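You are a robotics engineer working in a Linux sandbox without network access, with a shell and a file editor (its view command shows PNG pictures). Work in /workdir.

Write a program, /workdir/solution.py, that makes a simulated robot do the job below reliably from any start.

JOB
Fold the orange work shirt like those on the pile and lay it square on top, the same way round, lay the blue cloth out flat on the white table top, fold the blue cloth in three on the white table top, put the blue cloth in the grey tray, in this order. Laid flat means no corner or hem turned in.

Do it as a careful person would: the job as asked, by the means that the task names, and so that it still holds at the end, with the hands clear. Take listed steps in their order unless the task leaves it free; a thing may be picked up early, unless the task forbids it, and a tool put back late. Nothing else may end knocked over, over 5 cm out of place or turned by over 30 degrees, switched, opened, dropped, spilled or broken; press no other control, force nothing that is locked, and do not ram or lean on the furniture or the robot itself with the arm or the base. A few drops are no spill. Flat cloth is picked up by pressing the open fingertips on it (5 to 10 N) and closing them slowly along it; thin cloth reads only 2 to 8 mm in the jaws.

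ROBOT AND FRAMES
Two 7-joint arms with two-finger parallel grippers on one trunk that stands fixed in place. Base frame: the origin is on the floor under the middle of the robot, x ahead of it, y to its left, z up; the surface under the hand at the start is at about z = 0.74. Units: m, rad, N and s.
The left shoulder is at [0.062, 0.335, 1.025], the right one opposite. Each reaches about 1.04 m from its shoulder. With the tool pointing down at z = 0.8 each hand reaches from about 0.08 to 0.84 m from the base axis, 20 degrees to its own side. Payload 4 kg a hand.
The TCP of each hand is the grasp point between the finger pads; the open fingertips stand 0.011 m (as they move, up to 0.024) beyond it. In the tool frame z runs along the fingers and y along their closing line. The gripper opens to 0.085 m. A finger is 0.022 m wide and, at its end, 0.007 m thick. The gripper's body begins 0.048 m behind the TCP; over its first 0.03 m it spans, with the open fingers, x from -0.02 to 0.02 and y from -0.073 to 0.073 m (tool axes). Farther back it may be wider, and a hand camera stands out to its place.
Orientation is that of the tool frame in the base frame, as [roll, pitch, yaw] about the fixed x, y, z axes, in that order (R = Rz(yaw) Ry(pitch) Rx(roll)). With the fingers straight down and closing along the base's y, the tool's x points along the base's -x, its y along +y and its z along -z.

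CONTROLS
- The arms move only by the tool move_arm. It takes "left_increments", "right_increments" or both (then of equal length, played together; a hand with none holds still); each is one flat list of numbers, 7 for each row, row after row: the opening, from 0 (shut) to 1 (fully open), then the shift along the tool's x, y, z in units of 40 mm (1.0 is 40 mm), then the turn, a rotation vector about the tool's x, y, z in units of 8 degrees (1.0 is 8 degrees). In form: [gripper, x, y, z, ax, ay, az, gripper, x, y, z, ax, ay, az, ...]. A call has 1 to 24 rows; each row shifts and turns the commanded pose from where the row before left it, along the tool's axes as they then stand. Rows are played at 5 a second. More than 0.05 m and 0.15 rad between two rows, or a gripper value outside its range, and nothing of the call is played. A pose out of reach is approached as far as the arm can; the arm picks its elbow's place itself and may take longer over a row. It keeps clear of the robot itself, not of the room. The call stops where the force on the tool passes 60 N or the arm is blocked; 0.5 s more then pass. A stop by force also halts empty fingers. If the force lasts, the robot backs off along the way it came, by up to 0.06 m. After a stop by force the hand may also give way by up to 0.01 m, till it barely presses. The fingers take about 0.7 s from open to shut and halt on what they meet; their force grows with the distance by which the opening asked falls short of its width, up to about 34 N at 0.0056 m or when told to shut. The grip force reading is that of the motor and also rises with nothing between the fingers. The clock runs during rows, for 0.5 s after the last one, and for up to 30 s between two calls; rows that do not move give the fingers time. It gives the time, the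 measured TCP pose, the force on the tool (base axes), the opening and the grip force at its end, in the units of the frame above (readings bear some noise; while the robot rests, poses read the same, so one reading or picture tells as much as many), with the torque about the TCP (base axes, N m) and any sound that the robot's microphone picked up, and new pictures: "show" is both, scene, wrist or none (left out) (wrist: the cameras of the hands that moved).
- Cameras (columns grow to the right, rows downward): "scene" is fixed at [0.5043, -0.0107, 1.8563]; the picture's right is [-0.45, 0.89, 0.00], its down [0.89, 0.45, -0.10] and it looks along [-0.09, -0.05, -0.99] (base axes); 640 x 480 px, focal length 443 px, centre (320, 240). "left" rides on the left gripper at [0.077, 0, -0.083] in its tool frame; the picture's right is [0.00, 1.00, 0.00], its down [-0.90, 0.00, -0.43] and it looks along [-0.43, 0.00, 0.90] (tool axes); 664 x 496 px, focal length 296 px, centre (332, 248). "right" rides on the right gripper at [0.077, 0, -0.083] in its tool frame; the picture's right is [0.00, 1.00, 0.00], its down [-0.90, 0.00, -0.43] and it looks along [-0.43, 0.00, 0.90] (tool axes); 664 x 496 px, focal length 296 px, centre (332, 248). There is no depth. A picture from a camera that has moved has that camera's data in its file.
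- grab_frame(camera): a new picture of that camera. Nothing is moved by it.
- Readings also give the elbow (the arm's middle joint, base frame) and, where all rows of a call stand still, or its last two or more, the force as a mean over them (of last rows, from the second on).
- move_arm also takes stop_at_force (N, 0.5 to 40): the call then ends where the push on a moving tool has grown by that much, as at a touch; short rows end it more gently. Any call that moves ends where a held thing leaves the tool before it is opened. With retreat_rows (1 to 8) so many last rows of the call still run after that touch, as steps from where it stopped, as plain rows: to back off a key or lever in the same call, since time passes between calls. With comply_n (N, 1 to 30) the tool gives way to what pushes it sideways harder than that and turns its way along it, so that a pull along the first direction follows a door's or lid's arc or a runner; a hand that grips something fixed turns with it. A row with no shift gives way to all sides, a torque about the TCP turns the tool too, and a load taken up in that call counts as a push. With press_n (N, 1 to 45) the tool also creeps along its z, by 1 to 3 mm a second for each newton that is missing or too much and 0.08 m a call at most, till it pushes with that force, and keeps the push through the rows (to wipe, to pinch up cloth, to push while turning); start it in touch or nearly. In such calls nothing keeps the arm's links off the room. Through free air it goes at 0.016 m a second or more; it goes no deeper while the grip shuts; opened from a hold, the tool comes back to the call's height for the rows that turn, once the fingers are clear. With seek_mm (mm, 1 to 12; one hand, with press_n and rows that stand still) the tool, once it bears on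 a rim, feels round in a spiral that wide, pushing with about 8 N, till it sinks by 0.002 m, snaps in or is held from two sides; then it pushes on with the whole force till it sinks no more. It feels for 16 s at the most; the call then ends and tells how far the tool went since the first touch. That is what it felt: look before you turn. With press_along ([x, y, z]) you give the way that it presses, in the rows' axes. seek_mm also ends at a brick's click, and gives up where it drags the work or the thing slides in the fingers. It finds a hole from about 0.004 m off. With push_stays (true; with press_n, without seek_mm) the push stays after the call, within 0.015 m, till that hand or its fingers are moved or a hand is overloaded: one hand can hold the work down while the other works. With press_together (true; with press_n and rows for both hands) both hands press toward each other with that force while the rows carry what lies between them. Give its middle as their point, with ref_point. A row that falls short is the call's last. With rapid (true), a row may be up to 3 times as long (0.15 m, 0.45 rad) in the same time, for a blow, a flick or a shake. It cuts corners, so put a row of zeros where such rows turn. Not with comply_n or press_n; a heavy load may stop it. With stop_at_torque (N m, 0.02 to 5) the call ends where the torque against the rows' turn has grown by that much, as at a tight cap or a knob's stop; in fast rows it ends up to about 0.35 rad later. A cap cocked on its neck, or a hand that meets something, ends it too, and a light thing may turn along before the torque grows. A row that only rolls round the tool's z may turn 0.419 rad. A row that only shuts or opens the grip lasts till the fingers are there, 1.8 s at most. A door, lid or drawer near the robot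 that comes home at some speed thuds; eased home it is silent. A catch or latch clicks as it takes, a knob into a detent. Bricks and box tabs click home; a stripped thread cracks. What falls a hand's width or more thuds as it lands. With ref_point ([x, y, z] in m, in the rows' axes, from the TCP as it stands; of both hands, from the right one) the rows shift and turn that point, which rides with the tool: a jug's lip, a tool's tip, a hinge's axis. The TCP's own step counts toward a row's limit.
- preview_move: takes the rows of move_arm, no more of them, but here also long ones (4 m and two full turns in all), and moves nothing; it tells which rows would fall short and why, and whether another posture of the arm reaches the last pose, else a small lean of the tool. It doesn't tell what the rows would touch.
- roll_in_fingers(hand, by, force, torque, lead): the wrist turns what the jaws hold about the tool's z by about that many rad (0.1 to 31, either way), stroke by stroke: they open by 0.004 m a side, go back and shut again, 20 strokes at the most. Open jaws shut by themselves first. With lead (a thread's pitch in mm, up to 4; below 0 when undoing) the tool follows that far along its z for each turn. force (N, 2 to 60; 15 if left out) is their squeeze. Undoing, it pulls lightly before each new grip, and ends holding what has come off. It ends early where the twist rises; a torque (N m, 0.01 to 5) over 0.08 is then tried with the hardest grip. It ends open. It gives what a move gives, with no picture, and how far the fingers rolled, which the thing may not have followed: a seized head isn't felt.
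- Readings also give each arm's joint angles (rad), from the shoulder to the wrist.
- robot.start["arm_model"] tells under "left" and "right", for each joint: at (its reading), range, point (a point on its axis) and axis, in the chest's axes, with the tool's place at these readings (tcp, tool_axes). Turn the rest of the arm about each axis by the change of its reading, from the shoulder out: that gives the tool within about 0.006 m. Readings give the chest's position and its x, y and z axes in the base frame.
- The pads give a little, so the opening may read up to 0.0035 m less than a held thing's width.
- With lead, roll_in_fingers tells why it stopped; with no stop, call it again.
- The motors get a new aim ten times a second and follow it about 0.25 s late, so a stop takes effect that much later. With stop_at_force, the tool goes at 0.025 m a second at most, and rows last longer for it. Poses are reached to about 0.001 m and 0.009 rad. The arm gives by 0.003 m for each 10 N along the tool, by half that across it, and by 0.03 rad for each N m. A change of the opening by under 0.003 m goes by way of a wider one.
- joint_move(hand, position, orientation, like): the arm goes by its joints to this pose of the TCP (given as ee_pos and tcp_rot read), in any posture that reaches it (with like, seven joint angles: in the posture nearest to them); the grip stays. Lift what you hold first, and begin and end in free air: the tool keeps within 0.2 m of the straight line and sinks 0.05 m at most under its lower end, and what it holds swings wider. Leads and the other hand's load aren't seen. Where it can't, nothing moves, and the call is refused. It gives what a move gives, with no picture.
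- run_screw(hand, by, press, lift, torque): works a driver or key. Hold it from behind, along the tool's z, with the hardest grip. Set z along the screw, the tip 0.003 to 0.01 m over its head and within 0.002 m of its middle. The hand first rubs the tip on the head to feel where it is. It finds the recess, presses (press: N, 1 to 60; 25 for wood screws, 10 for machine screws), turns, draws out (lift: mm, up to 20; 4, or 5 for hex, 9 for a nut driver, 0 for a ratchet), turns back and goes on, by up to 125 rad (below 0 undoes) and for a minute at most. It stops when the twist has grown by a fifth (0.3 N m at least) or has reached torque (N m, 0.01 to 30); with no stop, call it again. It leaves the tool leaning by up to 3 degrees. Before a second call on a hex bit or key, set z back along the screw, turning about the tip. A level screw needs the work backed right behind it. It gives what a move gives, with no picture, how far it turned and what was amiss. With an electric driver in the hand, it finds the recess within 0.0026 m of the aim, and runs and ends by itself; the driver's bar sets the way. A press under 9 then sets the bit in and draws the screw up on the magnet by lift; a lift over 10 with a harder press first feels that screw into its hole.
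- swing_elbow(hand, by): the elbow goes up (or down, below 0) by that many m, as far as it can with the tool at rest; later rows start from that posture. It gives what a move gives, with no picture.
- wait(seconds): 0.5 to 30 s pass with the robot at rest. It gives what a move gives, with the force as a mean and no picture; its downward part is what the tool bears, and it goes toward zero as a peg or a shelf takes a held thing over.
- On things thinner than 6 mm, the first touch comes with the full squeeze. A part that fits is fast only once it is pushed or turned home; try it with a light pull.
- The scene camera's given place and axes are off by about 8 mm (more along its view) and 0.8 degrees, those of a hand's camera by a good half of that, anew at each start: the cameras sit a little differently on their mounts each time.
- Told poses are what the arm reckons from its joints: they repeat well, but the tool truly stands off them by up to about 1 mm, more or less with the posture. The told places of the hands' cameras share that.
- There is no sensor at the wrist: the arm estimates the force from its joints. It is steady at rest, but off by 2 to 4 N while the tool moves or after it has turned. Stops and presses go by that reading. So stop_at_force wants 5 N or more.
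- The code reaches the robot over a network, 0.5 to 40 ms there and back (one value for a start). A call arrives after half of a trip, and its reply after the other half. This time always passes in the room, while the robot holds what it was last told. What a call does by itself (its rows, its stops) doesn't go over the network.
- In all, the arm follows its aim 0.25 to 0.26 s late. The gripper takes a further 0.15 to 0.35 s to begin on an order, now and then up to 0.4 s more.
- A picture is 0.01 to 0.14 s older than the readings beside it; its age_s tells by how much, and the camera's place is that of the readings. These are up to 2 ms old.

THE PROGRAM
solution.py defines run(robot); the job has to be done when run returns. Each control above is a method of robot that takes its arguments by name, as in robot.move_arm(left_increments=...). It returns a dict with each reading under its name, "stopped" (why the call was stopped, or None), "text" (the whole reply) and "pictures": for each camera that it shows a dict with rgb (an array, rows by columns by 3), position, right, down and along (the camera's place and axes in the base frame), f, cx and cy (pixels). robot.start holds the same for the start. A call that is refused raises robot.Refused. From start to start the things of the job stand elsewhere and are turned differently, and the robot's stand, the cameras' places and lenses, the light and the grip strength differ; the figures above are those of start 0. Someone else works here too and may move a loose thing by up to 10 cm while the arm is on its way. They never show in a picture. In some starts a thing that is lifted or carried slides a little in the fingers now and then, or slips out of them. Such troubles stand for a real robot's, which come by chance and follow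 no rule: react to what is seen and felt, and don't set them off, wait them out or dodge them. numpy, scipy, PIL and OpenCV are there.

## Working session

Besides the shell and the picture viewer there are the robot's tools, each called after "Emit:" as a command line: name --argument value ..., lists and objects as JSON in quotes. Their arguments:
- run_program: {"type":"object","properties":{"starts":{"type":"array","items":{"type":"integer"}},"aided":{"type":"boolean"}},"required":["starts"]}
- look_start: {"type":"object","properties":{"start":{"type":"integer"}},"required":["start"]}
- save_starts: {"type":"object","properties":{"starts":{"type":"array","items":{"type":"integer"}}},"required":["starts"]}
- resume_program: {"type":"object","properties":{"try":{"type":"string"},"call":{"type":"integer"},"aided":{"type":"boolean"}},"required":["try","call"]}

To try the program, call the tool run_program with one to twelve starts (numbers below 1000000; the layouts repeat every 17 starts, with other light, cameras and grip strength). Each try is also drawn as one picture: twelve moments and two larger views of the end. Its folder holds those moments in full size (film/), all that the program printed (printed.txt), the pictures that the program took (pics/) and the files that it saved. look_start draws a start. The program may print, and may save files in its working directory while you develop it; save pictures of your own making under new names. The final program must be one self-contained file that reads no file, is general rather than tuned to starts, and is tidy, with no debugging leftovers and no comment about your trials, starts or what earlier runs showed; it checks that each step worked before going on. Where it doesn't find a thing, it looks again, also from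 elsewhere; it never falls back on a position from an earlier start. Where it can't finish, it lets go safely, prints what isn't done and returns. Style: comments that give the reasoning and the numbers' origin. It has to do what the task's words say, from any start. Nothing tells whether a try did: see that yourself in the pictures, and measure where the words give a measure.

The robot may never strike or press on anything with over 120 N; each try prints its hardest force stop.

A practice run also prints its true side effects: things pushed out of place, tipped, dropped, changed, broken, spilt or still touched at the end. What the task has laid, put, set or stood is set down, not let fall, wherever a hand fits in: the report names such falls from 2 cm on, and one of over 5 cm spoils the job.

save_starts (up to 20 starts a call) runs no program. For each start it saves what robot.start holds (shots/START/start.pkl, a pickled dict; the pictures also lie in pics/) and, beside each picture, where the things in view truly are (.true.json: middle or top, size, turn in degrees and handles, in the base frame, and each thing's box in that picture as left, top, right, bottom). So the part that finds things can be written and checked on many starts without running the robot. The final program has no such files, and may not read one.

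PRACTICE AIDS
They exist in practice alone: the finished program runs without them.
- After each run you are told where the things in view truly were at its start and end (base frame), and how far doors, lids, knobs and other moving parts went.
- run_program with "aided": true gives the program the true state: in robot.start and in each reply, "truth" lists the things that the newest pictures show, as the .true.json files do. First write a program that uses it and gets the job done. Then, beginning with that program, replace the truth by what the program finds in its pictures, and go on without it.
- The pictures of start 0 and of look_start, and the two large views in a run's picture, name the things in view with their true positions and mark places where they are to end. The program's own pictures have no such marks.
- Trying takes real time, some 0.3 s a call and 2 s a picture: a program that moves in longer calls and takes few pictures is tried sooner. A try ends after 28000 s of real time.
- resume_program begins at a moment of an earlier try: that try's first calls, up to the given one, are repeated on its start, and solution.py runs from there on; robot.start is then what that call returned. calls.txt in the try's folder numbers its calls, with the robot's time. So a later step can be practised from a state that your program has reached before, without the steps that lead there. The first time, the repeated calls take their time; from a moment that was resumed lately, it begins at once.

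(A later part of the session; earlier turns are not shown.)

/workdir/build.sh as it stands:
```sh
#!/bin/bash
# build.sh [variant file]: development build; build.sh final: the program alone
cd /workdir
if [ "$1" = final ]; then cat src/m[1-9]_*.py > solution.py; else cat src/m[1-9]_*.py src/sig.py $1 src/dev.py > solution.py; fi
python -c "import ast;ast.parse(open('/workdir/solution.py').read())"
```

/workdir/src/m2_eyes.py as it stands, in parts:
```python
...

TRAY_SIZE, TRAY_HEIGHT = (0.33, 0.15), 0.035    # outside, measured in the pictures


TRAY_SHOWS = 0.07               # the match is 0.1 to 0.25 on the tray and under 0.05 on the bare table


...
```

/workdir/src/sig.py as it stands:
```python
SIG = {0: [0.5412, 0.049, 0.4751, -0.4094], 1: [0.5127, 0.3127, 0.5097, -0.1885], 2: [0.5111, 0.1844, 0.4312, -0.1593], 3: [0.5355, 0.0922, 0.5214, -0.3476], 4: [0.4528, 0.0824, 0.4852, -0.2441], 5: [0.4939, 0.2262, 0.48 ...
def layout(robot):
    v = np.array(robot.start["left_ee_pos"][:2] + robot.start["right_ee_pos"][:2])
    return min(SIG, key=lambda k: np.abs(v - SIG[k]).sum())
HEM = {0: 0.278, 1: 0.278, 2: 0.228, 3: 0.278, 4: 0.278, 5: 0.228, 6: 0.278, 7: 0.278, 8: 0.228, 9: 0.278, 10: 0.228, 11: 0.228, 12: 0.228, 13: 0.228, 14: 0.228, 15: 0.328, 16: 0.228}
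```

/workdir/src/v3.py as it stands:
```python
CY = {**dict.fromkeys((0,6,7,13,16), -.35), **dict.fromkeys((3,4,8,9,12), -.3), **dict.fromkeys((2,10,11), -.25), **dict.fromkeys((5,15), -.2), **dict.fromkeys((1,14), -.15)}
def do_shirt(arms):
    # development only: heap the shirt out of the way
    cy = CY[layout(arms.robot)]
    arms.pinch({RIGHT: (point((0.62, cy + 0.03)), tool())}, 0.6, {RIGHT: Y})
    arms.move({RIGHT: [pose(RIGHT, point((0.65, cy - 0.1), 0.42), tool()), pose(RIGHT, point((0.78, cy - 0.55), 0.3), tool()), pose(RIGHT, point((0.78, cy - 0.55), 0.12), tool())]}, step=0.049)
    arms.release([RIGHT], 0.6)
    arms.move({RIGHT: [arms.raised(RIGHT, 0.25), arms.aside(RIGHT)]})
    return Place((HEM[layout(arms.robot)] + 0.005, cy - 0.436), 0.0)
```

```bash
cd /workdir && cat t_all.py && ls runs | tail -40 && cat lg.sh views.py last.py | head -80
```

```text
# check find_cloth / find_tray on stored pictures of runs
import sys,glob,re,numpy as np
from tools import *
g={}; exec(''.join(open(f'/workdir/src/m{k}').read() for k in ('1_arms.py','2_eyes.py','3_shirt.py','4_cloth.py')),g)
for f in sys.argv[1:]:
    pic=loadpic(f); v=g['View'](pic); p=g['find_cloth'](v)
    c=g['Cloth'](p) if p is not None else None
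    pos=np.array(pic['position'])
    t,sc=g['find_tray']([pic],pos[:2]+(0.05,0),0.2)
    print(f[5:], 'cam',np.round(pos[:2],2), None if c is None else (np.round(c.middle[:2],3).tolist(),np.round(c.size,3).tolist(),len(c.hems())), 'tray',np.round(t.origin[:2],3),round(np.degrees(t.yaw)),round(sc,3))
023_start23
023_start28
023_start35
023_start44
024_start35
025_start28
026_start23
027_start23
028_start35
029_start28
030_start35
031_start28
032_start28
032_start36
032_start37
032_start44
033_start1
033_start15
033_start2
033_start3
034_start1
035_start44
036_start44
037_start44
038_start37
039_start37
040_start28
041_start28
042_start28
043_start37
044_start28
045_start37
046_start44
047_start28
048_start37
049_start44
050_start28
051_start37
052_start28
053_start37
#!/bin/bash
sed -e "s/\"left joints allow[^\"]*\"//; s/\"right joints allow[^\"]*\"//; s/hand out of reach, approached as far as the arm can//; s/(1 is at the shoulder)//" "$1" | cut -c1-${2:-200}
# views.py cols half res file[:x:y] ... : rectified crops round the blue cloth (or round x,y)
import sys,numpy as np,cv2
from tools import *
g={}; exec(open('/workdir/src/m1_arms.py').read()+open('/workdir/src/m2_eyes.py').read(),g)
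cols=int(sys.argv[1]); half=float(sys.argv[2]); res=float(sys.argv[3]); ims=[]
for a in sys.argv[4:]:
    p=a.split(':'); r,s,v=p[0].split('/'); f=f'/workdir/runs/{r}_start{s}/{v}.png'; n=int(round(2*half/res))
    try: pic=loadpic(f)
    except Exception: ims.append(np.zeros((n,n,3),'u1')); continue
    if len(p)>2: c=np.array([float(p[1]),float(p[2])])
    else:
        m=g['find_cloth'](g['View'](pic)); cells=g['spread_of'](m) if m is not None else np.array([[.5,0]]); c=(cells.min(0)+cells.max(0))/2
    c=np.round(c,2)
    im=top(pic,c[0]-half,c[0]+half,c[1]-half,c[1]+half,z=float(p[3]) if len(p)>3 else 0.742,res=res); im=cv2.resize(im,(n,n))
    cv2.putText(im,p[0],(30,28),0,0.45,(0,0,255),1); ims.append(im)
while len(ims)%cols: ims.append(np.zeros_like(ims[0]))
cv2.imwrite('/workdir/tmp/m.jpg',np.vstack([np.hstack(ims[i:i+cols]) for i in range(0,len(ims),cols)]),[1,88])
import glob,cv2,sys,numpy as np
# last.py runs pics width: the last pictures of the last runs
n,k,w=map(int,sys.argv[1:4]); rows=[]
for d in sorted(glob.glob('/workdir/runs/*'))[-n:]:
    fs=sorted(glob.glob(d+'/v*.png'))[-k:]
    rows.append(np.hstack([cv2.resize(cv2.imread(f),(w,w*3//4),interpolation=cv2.INTER_AREA) for f in fs]))
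cv2.imwrite('/workdir/tmp/m.jpg',np.vstack(rows),[1,85])
```

```bash
cd /workdir && python - <<'E'
import re
s=open('src/m2_eyes.py').read()
s=s.replace("""TRAY_SIZE, TRAY_HEIGHT = (0.33, 0.15), 0.035    # outside, measured in the pictures


TRAY_SHOWS = 0.07               # the match is 0.1 to 0.25 on the tray and under 0.05 on the bare table
""","""TRAY_SIZE, TRAY_HEIGHT = (0.33, 0.15), 0.035    # outside, measured in the pictures
TRAY_SHOWS = 0.09               # the match below is 0.12 to 0.25 on the tray, 0.07 at most on the cloth, 0 on the table
""")
open('src/m2_eyes.py','w').write(s)
E
./build.sh src/v3.py
```

```text
(no output)
```

Emit:
run_program --starts '[19,27,31,22]' --aided true

```text
start 19: the program ran to its end; ended at 105 s after 48 calls; force stops 0; side effects: none; picture: runs/054_start19/film.png
truly, at the start (base frame, m): orange work shirt middle [0.595, -0.25, 0.742], its own corners (two of the hem, then the upper outer ends) [[0.228, -0.001, 0.742], [0.228, -0.499, 0.742], [0.777, -0.612, 0.741], [0.777, 0.112, 0.741]], the middle of its top edge [0.909, -0.25, 0.742], 100% lying open; blue cloth middle [0.369, 0.157, 0.753], its own corners [[0.287, 0.232, 0.742], [0.334, 0.155, 0.741], [0.346, 0.034, 0.741], [0.502, 0.137, 0.741]], 43% lying open; white table top top [0.58, -0.25, 0.74], turned -90.0 degrees; wash tray top [0.591, 0.444, 0.744], turned -172.0 degrees; grey tray middle [0.591, 0.444, 0.757], turned -172.0 degrees
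truly, at the end (base frame, m): orange work shirt middle [0.534, -0.294, 0.746], its own corners (two of the hem, then the upper outer ends) [[0.218, -0.082, 0.742], [0.235, -0.543, 0.742], [0.789, -0.592, 0.741], [0.581, 0.013, 0.742]], the middle of its top edge [0.819, -0.217, 0.742], 80% lying open; blue cloth middle [0.401, -0.097, 0.744], its own corners [[0.562, -0.111, 0.741], [0.452, 0.063, 0.741], [0.228, -0.067, 0.741], [0.326, -0.233, 0.745]], 78% lying open; white table top top [0.58, -0.25, 0.74], turned -90.0 degrees; wash tray top [0.591, 0.444, 0.744], turned -172.0 degrees; grey tray middle [0.591, 0.444, 0.757], turned -172.0 degrees
Not done: the blue cloth is not to be seen

start 27: the program ran to its end; ended at 200 s after 81 calls; force stops 0; side effects: wash tray was pushed out of place; picture: runs/054_start27/film.png
truly, at the start (base frame, m): orange work shirt middle [0.595, -0.25, 0.742], its own corners (two of the hem, then the upper outer ends) [[0.228, -0.001, 0.742], [0.228, -0.499, 0.742], [0.777, -0.612, 0.741], [0.777, 0.112, 0.741]], the middle of its top edge [0.909, -0.25, 0.742], 100% lying open; blue cloth middle [0.368, 0.157, 0.754], its own corners [[0.287, 0.232, 0.742], [0.334, 0.155, 0.741], [0.346, 0.034, 0.741], [0.442, 0.134, 0.787]], 39% lying open; white table top top [0.58, -0.25, 0.74], turned -90.0 degrees; wash tray top [0.53, 0.23, 0.744], turned -90.0 degrees; grey tray middle [0.53, 0.23, 0.757], turned -90.0 degrees
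truly, at the end (base frame, m): orange work shirt middle [0.772, -0.701, 0.768], its own corners (two of the hem, then the upper outer ends) [[0.69, -0.544, 0.756], [0.551, -0.545, 0.742], [0.759, -0.575, 0.741], [0.837, -0.629, 0.748]], the middle of its top edge [0.861, -0.7, 0.756], 20% lying open; blue cloth middle [0.558, 0.334, 0.749], its own corners [[0.473, 0.446, 0.745], [0.535, 0.197, 0.745], [0.627, 0.215, 0.754], [0.568, 0.469, 0.751]], 39% lying open; white table top top [0.58, -0.25, 0.74], turned -90.0 degrees; wash tray top [0.552, 0.332, 0.744], turned -75.0 degrees; grey tray middle [0.552, 0.332, 0.757], turned -75.0 degrees; folded orange work shirt middle [0.387, -0.686, 0.769], turned -89.0 degrees; folded orange work shirt middle [0.405, -0.693, 0.749], turned -91.0 degrees

start 31: the program ran to its end; ended at 264 s after 107 calls; force stops 0; side effects: none; picture: runs/054_start31/film.png
truly, at the start (base frame, m): orange work shirt middle [0.595, -0.15, 0.742], its own corners (two of the hem, then the upper outer ends) [[0.228, 0.099, 0.742], [0.228, -0.399, 0.742], [0.777, -0.512, 0.741], [0.777, 0.212, 0.741]], the middle of its top edge [0.909, -0.15, 0.742], 100% lying open; blue cloth middle [0.369, 0.257, 0.753], its own corners [[0.287, 0.332, 0.742], [0.334, 0.255, 0.741], [0.346, 0.134, 0.741], [0.502, 0.237, 0.741]], 43% lying open; white table top top [0.58, -0.15, 0.74], turned -90.0 degrees; wash tray top [0.677, 0.355, 0.744], turned -176.0 degrees; grey tray middle [0.677, 0.355, 0.757], turned -176.0 degrees
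truly, at the end (base frame, m): orange work shirt middle [0.761, -0.712, 0.77], its own corners (two of the hem, then the upper outer ends) [[0.652, -0.468, 0.755], [0.673, -0.546, 0.741], [0.735, -0.716, 0.741], [0.755, -0.551, 0.741]], the middle of its top edge [0.897, -0.826, 0.75], 21% lying open; blue cloth middle [0.67, 0.354, 0.754], its own corners [[0.53, 0.319, 0.747], [0.784, 0.304, 0.757], [0.791, 0.388, 0.745], [0.555, 0.392, 0.745]], 32% lying open; white table top top [0.58, -0.15, 0.74], turned -90.0 degrees; wash tray top [0.676, 0.35, 0.744], turned -177.0 degrees; folded orange work shirt middle [0.387, -0.586, 0.769], turned -89.0 degrees; folded orange work shirt middle [0.405, -0.593, 0.749], turned -91.0 degrees; grey tray middle [0.676, 0.35, 0.757], turned -177.0 degrees
Trying again: the fold is askew

start 22: the program ran to its end; ended at 108 s after 55 calls; force stops 0; side effects: none; picture: runs/054_start22/film.png
truly, at the start (base frame, m): orange work shirt middle [0.595, -0.2, 0.742], its own corners (two of the hem, then the upper outer ends) [[0.228, 0.049, 0.742], [0.228, -0.449, 0.742], [0.777, -0.562, 0.741], [0.777, 0.162, 0.741]], the middle of its top edge [0.909, -0.2, 0.742], 100% lying open; blue cloth middle [0.369, 0.207, 0.753], its own corners [[0.287, 0.282, 0.742], [0.334, 0.205, 0.741], [0.346, 0.084, 0.741], [0.502, 0.187, 0.741]], 43% lying open; white table top top [0.58, -0.2, 0.74], turned -90.0 degrees; wash tray top [0.64, 0.294, 0.744], turned -1.0 degrees; grey tray middle [0.64, 0.294, 0.757], turned -1.0 degrees
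truly, at the end (base frame, m): orange work shirt middle [0.766, -0.761, 0.773], its own corners (two of the hem, then the upper outer ends) [[0.708, -0.506, 0.754], [0.679, -0.606, 0.742], [0.756, -0.754, 0.741], [0.754, -0.625, 0.741]], the middle of its top edge [0.798, -0.76, 0.757], 20% lying open; blue cloth middle [0.325, 0.072, 0.741], its own corners [[0.45, -0.061, 0.741], [0.457, 0.197, 0.741], [0.196, 0.209, 0.741], [0.188, -0.053, 0.741]], 98% lying open; white table top top [0.58, -0.2, 0.74], turned -90.0 degrees; wash tray top [0.64, 0.294, 0.744], turned -2.0 degrees; folded orange work shirt middle [0.387, -0.636, 0.769], turned -89.0 degrees; folded orange work shirt middle [0.405, -0.643, 0.749], turned -91.0 degrees
Not done: the blue cloth is not to be seen
```

```bash
cd /workdir && for s in 19 27 31 22; do echo == $s; ./lg.sh runs/054_start$s/log.txt 230; done
```

```text
== 19
  stroke 0.60>0.00 r[0.619, -0.193, 0.75] gap 0.0 4.0s
  v01 l CLOTH own[[0.287,0.232],[0.334,0.155],[0.346,0.034],[0.502,0.137]] top0.794 open0.43
[34s c9] find_tray ((0.600,0.300),0.400) -> (P(0.588,0.444,7.0),0.152)
  v02 l CLOTH own[[0.287,0.232],[0.334,0.155],[0.346,0.034],[0.502,0.137]] top0.794 open0.43 tray[0.591,0.444]-172.0
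[37s c11] find_tray ([0.588, 0.444],0.200) -> (P(0.592,0.440,7.0),0.157)
  v03 l CLOTH own[[0.287,0.232],[0.334,0.155],[0.346,0.034],[0.502,0.137]] top0.794 open0.43
[40s c13] look_at_cloth ([0.38, 0.15]) -> Cloth(P(0.386,0.160,26.1) sh 0.435 size 0.181 0.222 dent 0.060 miss 0.055 [1.3, 0.9] False)
[52s c17] wipe l [[0.48, 0.14], [0.56, 0.1], [0.56, -0.0], [0.48, -0.06], [0.4, -0.12], [0.34, -0.16]]
  v04 r CLOTH own[[0.562,-0.06],[0.461,0.148],[0.223,0.045],[0.337,-0.174,0.758]] top0.759 open0.92 
  v05 r CLOTH own[[0.562,-0.06],[0.461,0.148],[0.223,0.045],[0.337,-0.174,0.758]] top0.759 open0.92 
[58s c21] look_at_cloth ([0.491, -0.058, 0.74]) -> Cloth(P(0.391,-0.017,22.4) sh 0.780 size 0.260 0.238 dent 0.034 miss 0.038 [1.5, 2.5, 1.5, 1.3] False)
[65s c24] wipe r [[0.5, -0.0], [0.6, -0.02], [0.65, -0.03]]
  v06 l CLOTH own[[0.645,-0.1],[0.594,0.127],[0.344,0.058],[0.383,-0.111]] top0.774 open0.79
[69s c26] look_at_cloth ([0.469, 0.014, 0.74]) -> Cloth(P(0.498,0.008,15.1) sh 0.686 size 0.276 0.179 dent 0.007 miss 0.014 [0.9, 2.9, 1.4, 1.1] False)
[79s c30] wipe r [[0.4, -0.08], [0.35, -0.17], [0.32, -0.21]]
  v07 r CLOTH own[[0.562,-0.111],[0.452,0.063],[0.228,-0.067],[0.326,-0.233,0.745]] top0.767 open0.78 
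  v08 r CLOTH own[[0.562,-0.111],[0.452,0.063],[0.228,-0.067],[0.326,-0.233,0.745]] top0.767 open0.78 
  v09 l CLOTH own[[0.562,-0.111],[0.452,0.063],[0.228,-0.067],[0.326,-0.233,0.745]] top0.767 open0.78 
  v10 r CLOTH own[[0.562,-0.111],[0.452,0.063],[0.228,-0.067],[0.326,-0.233,0.745]] top0.767 open0.78 
  v11 r CLOTH own[[0.562,-0.111],[0.452,0.063],[0.228,-0.067],[0.326,-0.233,0.745]] top0.767 open0.78 
  v12 l CLOTH own[[0.562,-0.111],[0.452,0.063],[0.228,-0.067],[0.326,-0.233,0.745]] top0.767 open0.78 
  v13 l CLOTH own[[0.562,-0.111],[0.452,0.063],[0.228,-0.067],[0.326,-0.233,0.745]] top0.767 open0.78
  v14 r CLOTH own[[0.562,-0.111],[0.452,0.063],[0.228,-0.067],[0.326,-0.233,0.745]] top0.767 open0.78 
real 165
== 27
  stroke 0.60>0.00 r[0.623, -0.147, 0.744] gap 6.0 4.0s
  v01 l CLOTH own[[0.287,0.232],[0.334,0.155],[0.346,0.034],[0.442,0.134,0.787]] top0.794 open0.39 tray[0.53,0.23]-90.0
[36s c9] find_tray ((0.600,0.300),0.400) -> (P(0.524,0.233,90.0),0.217)
  v02 l CLOTH own[[0.287,0.232],[0.334,0.155],[0.346,0.034],[0.442,0.134,0.787]] top0.794 open0.39 
[38s c11] find_tray ([0.524, 0.233],0.200) -> (P(0.529,0.233,90.0),0.191)
  v03 l CLOTH own[[0.287,0.232],[0.334,0.155],[0.346,0.034],[0.442,0.134,0.787]] top0.794 open0.39 
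[40s c13] look_at_cloth ([0.37, 0.158]) -> Cloth(P(0.376,0.161,25.4) sh 0.390 size 0.163 0.217 dent 0.058 miss 0.043 [1.4] False)
[56s c18] wipe r [[0.36, 0.06], [0.3, -0.02], [0.33, -0.12], [0.42, -0.15], [0.51, -0.19], [0.61, -0.22]]
  v04 r CLOTH own[[0.285,-0.092],[0.397,-0.142],[0.629,-0.222],[0.521,0.016]] top0.775 open0.76 
[59s c20] look_at_cloth ([0.433, -0.159, 0.74]) -> Cloth(P(0.453,-0.146,24.0) sh 0.764 size 0.259 0.268 dent 0.006 miss 0.117 [1.2, 1.7, 1.4] False)
[70s c24] wipe l [[0.51, -0.0], [0.56, 0.08], [0.63, 0.15], [0.67, 0.18]]
  v05 l CLOTH own[[0.426,0.143],[0.48,-0.111],[0.738,-0.066],[0.684,0.192]] top0.751 open0.99 tray[0.554,0.333]-75.0
[74s c26] look_at_cloth ([0.521, 0.074, 0.74]) -> Cloth(P(0.574,0.042,10.7) sh 0.992 size 0.264 0.261 dent 0.006 miss 0.011 [1.4, 1.5, 1.4, 1.2] True)
[84s c30] wipe r [[0.49, -0.08], [0.44, -0.17], [0.41, -0.27], [0.4, -0.31]]
  v06 r CLOTH own[[0.299,-0.094],[0.396,-0.34],[0.643,-0.246],[0.544,-0.002]] top0.745 open1.0 
[86s c32] look_at_cloth ([0.438, -0.135, 0.74]) -> Cloth(P(0.468,-0.165,20.9) sh 1.012 size 0.265 0.262 dent 0.003 miss 0.007 [1.4, 1.3, 1.3, 1.0] True)
  stroke 0.42>0.00 l[0.455, -0.053, 0.743] gap 4.7 r[0.536, -0.259, 0.743] gap 1.5 3.3s
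  stroke 0.00>0.42 l[0.468, -0.048, 0.742] gap 36.5 3.3s
  stroke 0.48>0.00 l[0.452, -0.052, 0.743] gap 4.0 3.5s
  stroke 0.00>0.48 l[0.468, -0.046, 0.741] gap 41.3 3.6s
  stroke 0.38>0.00 l[0.455, -0.051, 0.743] gap 2.5 3.1s
  stroke 0.00>0.22 l[0.312, -0.106, 0.745] gap 18.5 r[0.39, -0.314, 0.745] gap 18.7 2.5s
[117s c42] fold_in_three () -> None
  v07 r CLOTH own[[0.287,-0.105],[0.392,-0.342],[0.479,-0.308,0.758],[0.375,-0.068,0.744]] top0.761 open0.39 
[121s c44] look_at_cloth ([0.467, -0.166, 0.74]) -> Cloth(P(0.384,-0.203,23.5) sh 0.382 size 0.098 0.270 dent 0.002 miss 0.012 [1.5, 1.1, 1.0, 1.8] False)
  v08 l CLOTH own[[0.287,-0.105],[0.392,-0.342],[0.479,-0.308,0.758],[0.375,-0.068,0.744]] top0.761 open0.39 
[124s c46] find_tray ([0.529, 0.233],0.200) -> (P(0.547,0.336,104.0),0.211)
  v09 l CLOTH own[[0.287,-0.105],[0.392,-0.342],[0.479,-0.308,0.758],[0.375,-0.068,0.744]] top0.761 open0.39 
[126s c48] find_tray ([0.547, 0.336, 0.74],0.150) -> (P(0.551,0.336,105.0),0.191)
[126s c48] loading_spot (P(0.551,0.336,105.0)) -> [0.526, 0.336, 0.74]
  v10 l CLOTH own[[0.287,-0.105],[0.392,-0.342],[0.479,-0.308,0.758],[0.375,-0.068,0.744]] top0.761 open0.39 tray[0.528,0.333]-75.0
[138s c55] find_tray ([0.527, 0.336],0.200) -> (P(0.524,0.336,105.0),0.197)
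[138s c55] slide_tray (P(0.551,0.336,105.0),[0.526, 0.336, 0.74]) -> P(0.524,0.336,105.0)
  v11 r CLOTH own[[0.287,-0.105],[0.392,-0.342],[0.479,-0.308,0.758],[0.375,-0.068,0.744]] top0.761 open0.39 
[140s c57] look_at_cloth ([0.384, -0.202, 0.74]) -> Cloth(P(0.384,-0.203,23.7) sh 0.387 size 0.100 0.270 dent 0.002 miss 0.011 [1.5, 0.8, 1.1, 1.5] False)
[140s c57] ways_round (P(0.384,-0.203,113.7),P(0.524,0.336,105.0),{l:0.095,r:-0.095}) -> {l:3.142,r:3.142}
  !c59 ['stopped in row 10 (right hand): the held thing left the tool; the commanded pose is now the measured one'] [ 0.348 -0.116  0.762] [ 0.424 -0.29   0.762]
  !c60 ['stopped in row 8 (left hand): the held thing left the tool; the commanded pose is now the measured one'] [ 0.348 -0.116  0.762] [ 0.426 -0.291  0.763]
  holds [6.0, 6.0]
  v12 l CLOTH own[[0.494,0.455,0.839],[0.544,0.221,0.824],[0.573,0.222,0.838],[0.509,0.461,0.844]] top0.889 open0.15 
  v13 r CLOTH own[[0.494,0.455,0.839],[0.544,0.22,0.824],[0.573,0.222,0.837],[0.509,0.461,0.844]] top0.889 open0.15 
[169s c64] find_tray ([0.524, 0.336, 0.74],0.130) -> (P(0.533,0.327,105.0),0.104)
[169s c64] find_tray ([0.524, 0.336, 0.74],0.015) -> (P(0.533,0.327,105.0),0.104)
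  stroke 0.00>0.90 l[0.501, 0.426, 0.738] gap 77.2 r[0.551, 0.245, 0.74] gap 77.5 5.3s
[178s c66] put_in_tray (P(0.384,-0.203,113.7),P(0.524,0.336,105.0)) -> None
  v14 l CLOTH own[[0.45,0.447,0.745],[0.51,0.198,0.745],[0.602,0.215,0.755],[0.545,0.469,0.751]] top0.767 open0.39 
[183s c68] look_at_cloth ([0.524, 0.336, 0.74]) -> Cloth(P(0.523,0.335,14.7) sh 0.399 size 0.105 0.272 dent 0.005 miss 0.013 [1.2, 2.0, 1.0, 2.7] False)
  v15 l CLOTH own[[0.45,0.447,0.745],[0.51,0.198,0.745],[0.602,0.215,0.755],[0.545,0.469,0.751]] top0.767 open0.39 
[184s c70] find_tray ([0.524, 0.336],0.200) -> (P(0.524,0.336,105.0),0.195)
  v16 l CLOTH own[[0.45,0.447,0.745],[0.51,0.198,0.745],[0.602,0.215,0.755],[0.545,0.469,0.751]] top0.767 open0.39 
[188s c74] find_tray ([0.524, 0.336],0.200) -> (P(0.524,0.336,105.0),0.198)
  v17 l CLOTH own[[0.473,0.446,0.745],[0.535,0.197,0.745],[0.627,0.215,0.754],[0.568,0.469,0.751]] top0.767 open0.39 tray[0.552,0.332]-75.0
[200s c81] find_tray ([0.551, 0.336],0.200) -> (P(0.551,0.336,105.0),0.192)
[200s c81] slide_tray (P(0.524,0.336,105.0),[0.552, 0.336, 0.74]) -> P(0.551,0.336,105.0)
real 343
== 31
  stroke 0.60>0.00 r[0.624, -0.148, 0.743] gap 5.3 3.9s
  v01 l CLOTH own[[0.287,0.332],[0.334,0.255],[0.346,0.134],[0.502,0.237]] top0.794 open0.43
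[37s c9] find_tray ((0.600,0.300),0.400) -> (P(0.673,0.345,4.0),0.181)
  v02 l CLOTH own[[0.287,0.332],[0.334,0.255],[0.346,0.134],[0.502,0.237]] top0.794 open0.43 tray[0.677,0.355]-176.0
[40s c11] find_tray ([0.673, 0.345],0.200) -> (P(0.673,0.350,3.0),0.166)
  v03 l CLOTH own[[0.287,0.332],[0.334,0.255],[0.346,0.134],[0.502,0.237]] top0.794 open0.43
[43s c13] look_at_cloth ([0.382, 0.247]) -> Cloth(P(0.386,0.253,25.6) sh 0.418 size 0.178 0.218 dent 0.058 miss 0.054 [1.5, 0.9] False)
[54s c17] wipe l [[0.47, 0.23], [0.57, 0.22], [0.62, 0.14], [0.59, 0.04], [0.55, -0.05], [0.51, -0.14], [0.49, -0.19]]
  v04 r CLOTH own[[0.658,-0.001],[0.568,0.133],[0.349,-0.003],[0.498,-0.213]] top0.765 open0.81 
[59s c19] look_at_cloth ([0.563, -0.016, 0.74]) -> Cloth(P(0.529,-0.040,31.8) sh 0.816 size 0.262 0.253 dent 0.011 miss 0.066 [1.1, 1.6, 1.0] False)
[68s c23] wipe l [[0.56, 0.11], [0.58, 0.18]]
  v05 l CLOTH own[[0.707,0.013],[0.581,0.204],[0.36,0.062],[0.507,-0.157]] top0.757 open0.95
[72s c25] look_at_cloth ([0.544, 0.0, 0.74]) -> Cloth(P(0.542,0.017,33.0) sh 0.943 size 0.262 0.258 dent 0.007 miss 0.026 [1.2, 1.2, 1.3, 1.0] False)
[83s c29] wipe r [[0.68, 0.01], [0.78, -0.0]]
  v06 l CLOTH own[[0.804,0.0],[0.635,0.204],[0.433,0.04],[0.597,-0.165]] top0.746 open1.0
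[87s c31] look_at_cloth ([0.597, 0.023, 0.74]) -> Cloth(P(0.616,0.013,38.7) sh 1.008 size 0.264 0.263 dent 0.003 miss 0.007 [1.0, 1.1, 1.3, 1.5] True)
  stroke 0.42>0.00 l[0.57, 0.115, 0.743] gap 1.9 r[0.709, -0.055, 0.743] gap 1.9 3.4s
  stroke 0.00>0.22 l[0.451, 0.024, 0.746] gap 18.7 r[0.591, -0.152, 0.745] gap 18.7 2.6s
[100s c35] fold_in_three () -> None
  v07 l CLOTH own[[0.658,-0.123],[0.508,0.094],[0.401,0.023],[0.575,-0.171]] top0.767 open0.45
[108s c38] look_at_cloth ([0.617, 0.013, 0.74]) -> Cloth(P(0.539,-0.045,41.3) sh 0.437 size 0.124 0.275 dent 0.009 miss 0.019 [1.8, 1.0, 1.4, 1.0] False)
  v08 l CLOTH own[[0.658,-0.123],[0.508,0.094],[0.401,0.023],[0.575,-0.171]] top0.767 open0.45
[111s c42] look_at_cloth ([0.617, 0.013, 0.74]) -> Cloth(P(0.539,-0.045,41.3) sh 0.437 size 0.124 0.275 dent 0.008 miss 0.019 [1.5, 1.8, 1.2, 1.4] False)
  stroke 0.42>0.00 l[0.525, 0.026, 0.743] gap 1.9 r[0.611, -0.091, 0.744] gap 1.7 3.8s
  stroke 0.00>0.42 l[0.678, 0.03, 0.742] gap 35.5 r[0.679, -0.148, 0.741] gap 35.5 3.9s
[129s c47] hang_by_hem ((C(0.654,-0.128,1.2),C(0.508,0.085,1.4))) -> None
  v09 r CLOTH own[[0.708,-0.191,0.747],[0.692,0.054],[0.509,0.085],[0.448,-0.166]] top0.76 open0.89 
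[133s c49] look_at_cloth ([0.566, -0.06, 0.74]) -> Cloth(P(0.592,-0.050,-6.3) sh 0.918 size 0.262 0.265 dent 0.007 miss 0.046 [1.1, 2.4] False)
[140s c52] wipe r [[0.47, -0.15], [0.39, -0.21], [0.37, -0.23]]
  v10 r CLOTH own[[0.617,-0.269],[0.632,-0.017,0.751],[0.379,0.023],[0.352,-0.242]] top0.751 open1.0 
[142s c54] look_at_cloth ([0.514, -0.111, 0.74]) -> Cloth(P(0.498,-0.123,-5.9) sh 1.018 size 0.265 0.266 dent 0.004 miss 0.016 [1.0, 1.2, 2.8, 1.1] False)
[152s c58] wipe l [[0.62, -0.03], [0.69, 0.03]]
  v11 r CLOTH own[[0.687,-0.211,0.744],[0.705,0.045,0.752],[0.45,0.082],[0.424,-0.182]] top0.752 open1.0 
[157s c60] look_at_cloth ([0.553, -0.086, 0.74]) -> Cloth(P(0.570,-0.064,-6.0) sh 1.028 size 0.266 0.266 dent 0.005 miss 0.010 [1.0, 2.2, 2.8, 1.0] True)
  stroke 0.42>0.00 l[0.606, 0.044, 0.743] gap 1.9 r[0.586, -0.178, 0.742] gap 0.0 3.4s
  stroke 0.00>0.42 r[0.601, -0.179, 0.741] gap 35.5 3.3s
  stroke 0.48>0.00 r[0.584, -0.18, 0.743] gap 6.0 3.5s
  stroke 0.00>0.48 r[0.6, -0.181, 0.741] gap 41.5 3.5s
  stroke 0.38>0.00 r[0.586, -0.179, 0.743] gap 2.4 3.1s
  stroke 0.00>0.22 l[0.459, 0.063, 0.747] gap 19.2 r[0.436, -0.165, 0.744] gap 19.2 3.1s
[188s c70] fold_in_three () -> None
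  v12 r CLOTH own[[0.501,-0.189,0.759],[0.54,0.059,0.753],[0.439,0.095],[0.425,-0.171]] top0.771 open0.39 
  v13 r CLOTH own[[0.501,-0.189,0.759],[0.54,0.059,0.753],[0.439,0.095],[0.425,-0.171]] top0.771 open0.39 
[194s c74] look_at_cloth ([0.569, -0.064, 0.74]) -> Cloth(P(0.480,-0.048,-6.3) sh 0.389 size 0.281 0.110 dent 0.007 miss 0.015 [1.5, 1.1, 0.9] False)
  v14 l CLOTH own[[0.501,-0.189,0.759],[0.54,0.059,0.753],[0.439,0.095],[0.425,-0.171]] top0.771 open0.39 
[198s c76] find_tray ([0.673, 0.35],0.200) -> (P(0.673,0.350,3.0),0.169)
[198s c76] loading_spot (P(0.673,0.350,3.0)) -> [0.623, 0.275, 0.74]
  v15 l CLOTH own[[0.501,-0.189,0.759],[0.54,0.059,0.753],[0.439,0.095],[0.425,-0.171]] top0.771 open0.39 tray[0.626,0.274]-177.0
[208s c83] find_tray ([0.622, 0.275],0.200) -> (P(0.623,0.269,3.0),0.177)
[208s c83] slide_tray (P(0.673,0.350,3.0),[0.623, 0.275, 0.74]) -> P(0.623,0.269,3.0)
  v16 r CLOTH own[[0.501,-0.189,0.759],[0.54,0.059,0.753],[0.439,0.095],[0.425,-0.171]] top0.771 open0.39 
[212s c85] look_at_cloth ([0.48, -0.042, 0.74]) -> Cloth(P(0.481,-0.048,-5.7) sh 0.388 size 0.281 0.110 dent 0.008 miss 0.015 [1.3, 1.2, 1.2] False)
[212s c85] ways_round (P(0.481,-0.048,84.3),P(0.623,0.269,3.0),{l:0.095,r:-0.095}) -> {l:0,r:0}
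  stroke 0.90>0.00 l[0.493, 0.045, 0.743] gap 6.7 r[0.473, -0.142, 0.744] gap 8.4 12.7s
  holds [6.5, 7.7]
  v17 l CLOTH own[[0.482,0.256,0.868],[0.728,0.26,0.851],[0.747,0.273,0.818],[0.504,0.274,0.833]] top0.892 open0.11 
  v18 r CLOTH own[[0.481,0.256,0.867],[0.728,0.26,0.851],[0.747,0.276,0.818],[0.504,0.274,0.832]] top0.892 open0.12 
[234s c90] find_tray ([0.624, 0.269, 0.74],0.130) -> (P(0.637,0.273,2.0),0.155)
[234s c90] find_tray ([0.624, 0.269, 0.74],0.015) -> (P(0.637,0.273,2.0),0.155)
  stroke 0.00>0.90 l[0.718, 0.273, 0.737] gap 77.3 r[0.531, 0.264, 0.738] gap 76.8 6.1s
[244s c92] put_in_tray (P(0.481,-0.048,84.3),P(0.623,0.269,3.0)) -> None
  v19 l CLOTH own[[0.48,0.243,0.748],[0.734,0.229,0.757],[0.741,0.312,0.745],[0.505,0.316,0.745]] top0.775 open0.32 
[249s c94] look_at_cloth ([0.624, 0.269, 0.74]) -> Cloth(P(0.619,0.274,-3.9) sh 0.332 size 0.109 0.278 dent 0.015 miss 0.022 [1.3, 2.6] False)
  v20 l CLOTH own[[0.48,0.243,0.748],[0.734,0.229,0.757],[0.741,0.312,0.745],[0.505,0.316,0.745]] top0.775 open0.32 
[250s c96] find_tray ([0.624, 0.269],0.200) -> (P(0.623,0.269,3.0),0.168)
  v21 l CLOTH own[[0.48,0.243,0.748],[0.734,0.229,0.757],[0.741,0.312,0.745],[0.505,0.316,0.745]] top0.775 open0.32 
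[254s c100] find_tray ([0.624, 0.269],0.200) -> (P(0.623,0.269,3.0),0.167)
  v22 l CLOTH own[[0.53,0.319,0.747],[0.784,0.304,0.757],[0.791,0.388,0.745],[0.555,0.392,0.745]] top0.775 open0.32 tray[0.676,0.35]-177.0
[264s c107] find_tray ([0.673, 0.35],0.200) -> (P(0.673,0.345,3.0),0.163)
[264s c107] slide_tray (P(0.623,0.269,3.0),[0.673, 0.35, 0.74]) -> P(0.673,0.345,3.0)
real 405
== 22
  stroke 0.60>0.00 r[0.621, -0.196, 0.743] gap 4.0 4.0s
  v01 l CLOTH own[[0.287,0.282],[0.334,0.205],[0.346,0.084],[0.502,0.187]] top0.794 open0.43
[34s c9] find_tray ((0.600,0.300),0.400) -> (P(0.637,0.291,-2.0),0.135)
  v02 l CLOTH own[[0.287,0.282],[0.334,0.205],[0.346,0.084],[0.502,0.187]] top0.794 open0.43 tray[0.64,0.294]-1.0
[37s c11] find_tray ([0.637, 0.291],0.200) -> (P(0.646,0.296,0.0),0.125)
  v03 l CLOTH own[[0.287,0.282],[0.334,0.205],[0.346,0.084],[0.502,0.187]] top0.794 open0.43
[39s c13] look_at_cloth ([0.381, 0.197]) -> Cloth(P(0.387,0.207,25.8) sh 0.435 size 0.182 0.222 dent 0.060 miss 0.055 [1.1, 0.9] False)
[52s c17] wipe l [[0.48, 0.19], [0.57, 0.17], [0.63, 0.09], [0.58, 0.01], [0.5, -0.05], [0.41, -0.11], [0.33, -0.16]]
  v04 r CLOTH own[[0.558,-0.069],[0.549,0.086],[0.291,0.074],[0.323,-0.185]] top0.764 open0.8 
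[56s c19] look_at_cloth ([0.482, -0.057, 0.74]) -> Cloth(P(0.436,-0.046,4.5) sh 0.788 size 0.256 0.254 dent 0.006 miss 0.073 [1.3, 1.4, 1.2] False)
[67s c23] wipe l [[0.32, 0.05], [0.25, 0.13], [0.21, 0.19]]
  v05 l CLOTH own[[0.45,-0.061],[0.457,0.197],[0.196,0.209],[0.188,-0.053]] top0.747 open0.98
  v06 l CLOTH own[[0.45,-0.061],[0.457,0.197],[0.196,0.209],[0.188,-0.053]] top0.747 open0.98
  v07 l CLOTH own[[0.45,-0.061],[0.457,0.197],[0.196,0.209],[0.188,-0.053]] top0.747 open0.98
  v08 l CLOTH own[[0.45,-0.061],[0.457,0.197],[0.196,0.209],[0.188,-0.053]] top0.747 open0.98 
  v09 l CLOTH own[[0.45,-0.061],[0.457,0.197],[0.196,0.209],[0.188,-0.053]] top0.747 open0.98
  v10 l CLOTH own[[0.45,-0.061],[0.457,0.197],[0.196,0.209],[0.188,-0.053]] top0.747 open0.98
  v11 r CLOTH own[[0.45,-0.061],[0.457,0.197],[0.196,0.209],[0.188,-0.053]] top0.747 open0.98 
  v12 l CLOTH own[[0.45,-0.061],[0.457,0.197],[0.196,0.209],[0.188,-0.053]] top0.747 open0.98
  v13 l CLOTH own[[0.45,-0.061],[0.457,0.197],[0.196,0.209],[0.188,-0.053]] top0.747 open0.98
  v14 l CLOTH own[[0.45,-0.061],[0.457,0.197],[0.196,0.209],[0.188,-0.053]] top0.747 open0.98 
  v15 l CLOTH own[[0.45,-0.061],[0.457,0.197],[0.196,0.209],[0.188,-0.053]] top0.747 open0.98
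  v16 l CLOTH own[[0.45,-0.061],[0.457,0.197],[0.196,0.209],[0.188,-0.053]] top0.747 open0.98
  v17 r CLOTH own[[0.45,-0.061],[0.457,0.197],[0.196,0.209],[0.188,-0.053]] top0.747 open0.98 
  v18 r CLOTH own[[0.45,-0.061],[0.457,0.197],[0.196,0.209],[0.188,-0.053]] top0.747 open0.98 
  v19 l CLOTH own[[0.45,-0.061],[0.457,0.197],[0.196,0.209],[0.188,-0.053]] top0.747 open0.98
real 149
```

```bash
cd /workdir && python - <<'E'
import cv2,numpy as np
fs=['054_start19/v07','054_start19/v08','054_start22/v05','054_start22/v06']
ims=[cv2.imread(f'runs/{f}.png') for f in fs]
cv2.imwrite('tmp/m.jpg',np.vstack([np.hstack(ims[:2]),np.hstack(ims[2:])]),[1,85])
E
python t_all.py runs/054_start19/v07.png runs/054_start19/v08.png runs/054_start22/v05.png runs/054_start22/v06.png
```

```text
054_start19/v07.png cam [ 0.38 -0.05] ([0.387, -0.08], [0.273, 0.179], 2) tray [0.313 0.016] 154 0.024
054_start19/v08.png cam [ 0.32 -0.09] None tray [ 0.308 -0.015] 164 0.015
054_start22/v05.png cam [0.26 0.03] ([0.325, 0.068], [0.269, 0.272], 4) tray [0.268 0.016] 0 0.071
054_start22/v06.png cam [0.25 0.07] ([0.325, 0.068], [0.269, 0.271], 4) tray [0.268 0.021] -1 0.068
```

View /workdir/tmp/m.jpg

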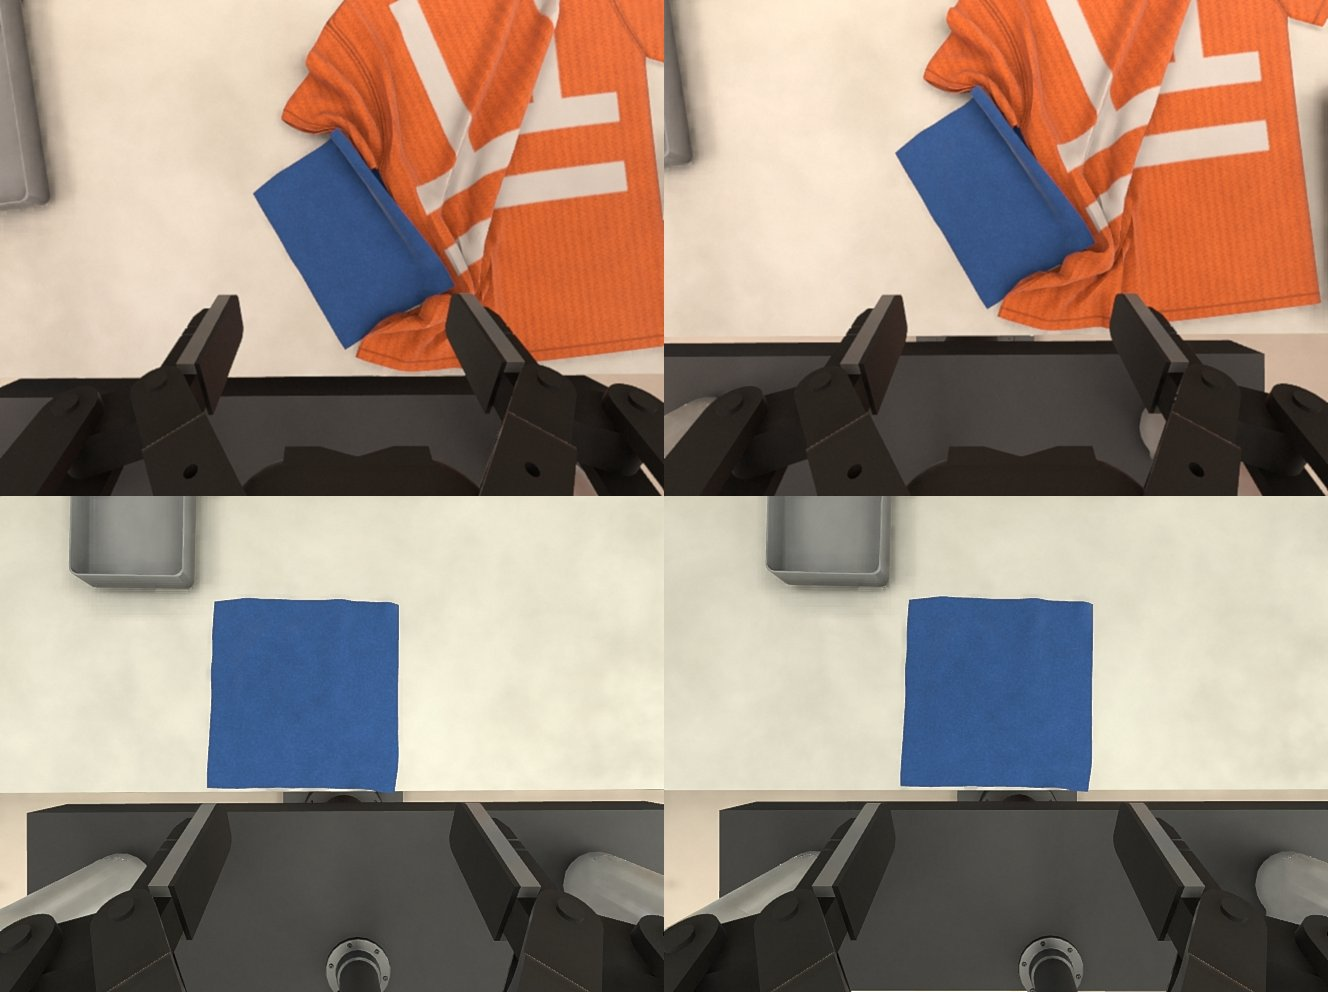

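```bash
cd /workdir && cat mk.sh src/xlib.py src/x10.py; python views.py 4 0.2 0.001 054/31/v06 054/31/v07 054/31/v09 054/31/v11 054/31/v13 054/31/v19 054/27/v07 054/27/v14
```

```text
mk(){ (cat src/$1.py; echo "MODE=$2") > tmp/x.py; ./build.sh tmp/x.py; }
def wipe(arms, hand, way, force=7, step=0.025):
    tip, yaw = way[0]
    rot = tool(yaw)
    arms.move({hand: [arms.raised(hand, 0.1), pose(hand, tip + 0.07 * Z, rot, 0.0), pose(hand, tip + 0.005 * Z, rot, 0.0)]})
    arms.attempt({hand: [(None, None, 0.0)] * 6}, press_n=force)
    z = arms.tip(hand)[2] - TABLE
    why = arms.attempt({hand: [pose(hand, point(t, z), tool(y)) for t, y in way[1:]]}, step=step, press_n=force)
    log('wipe', why, np.round(arms.tip(hand), 3), arms.now[hand + '_wrist_force'], arms.now['time'])
def see(arms, xy):
    patch, view = look_at_cloth(arms, xy); o = outline_of(patch); cs = find_corners(o)
    log('corners', _fmt(cs[:5]), 'area', round(patch.sum() * CELL ** 2 / SIDE ** 2, 3))
    return patch, o, cs
def nearest(cs, xy): return min(cs, key=lambda c: np.linalg.norm(c.tip[:2] - xy))
def fold_x(arms, cloth, mode, HEM_IN):
    place = cloth.place
    low, high = cloth.extent(place)
    third = (high[0] - low[0]) / 3
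    across = {LEFT: high[1] - HEM_IN, RIGHT: low[1] + HEM_IN}
    def grip(hand, along, height):
        tip = place.at(along, across[hand], height)
        return tip, within_reach(hand, tip, tool(place.yaw + (QUARTER if hand == LEFT else -QUARTER)), level=True)
    take(arms, {hand: grip(hand, high[0] - third + ROLL, 0) for hand in across}, NIP, dict.fromkeys(across, -place.along), (EMPTY, 0.0033))
    crease, radius = low[0] + third, third + ROLL - NIP * JAW / 2
    arc = [(crease + s * radius, h * radius) for s, h in ((0.75, 0.4), (0.35, 0.75), (-0.1, 0.85), (-0.55, 0.6))]
    go = lambda pts, g=None, step=0.02: arms.move({hand: [(*grip(hand, *at), g) for at in pts] for hand in across}, step=step)
    if mode == 'high':
        go(arc + [(crease - 0.8 * radius, 0.42 * radius)])
        arms.release(across, 0.5)
    if mode == 'press':
        go(arc + [(low[0] + END - 0.005, 0.012)])
        arms.smooth(dict.fromkeys(across, place.along), NIP)
    if mode == 'iron':
        go(arc + [(low[0] + END - 0.005, 0.014)])
        arms.release(across, 0.3)
        go([(low[0] + END - 0.005, 0.05)])
        go([(low[0] + 0.05, 0.05), (low[0] + 0.05, 0.012)], 0.0)
        arms.smooth(dict.fromkeys(across, place.along), 0.7)
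    if mode == 'sweep':
        go(arc + [(low[0] + END, 0.014)])
        arms.release(across, 0.25)
        go([(low[0] + END - 0.045, 0.014)], step=0.01)
def experiment(robot):
    _A['cloth'] = True
    arms = Arms(robot)
    cloth = Cloth(find_cloth(View(arms.picture(RIGHT)))); log(_fmt(cloth))
    fold_x(arms, cloth, *MODE)
    look_at_cloth(arms, cloth.middle)
```

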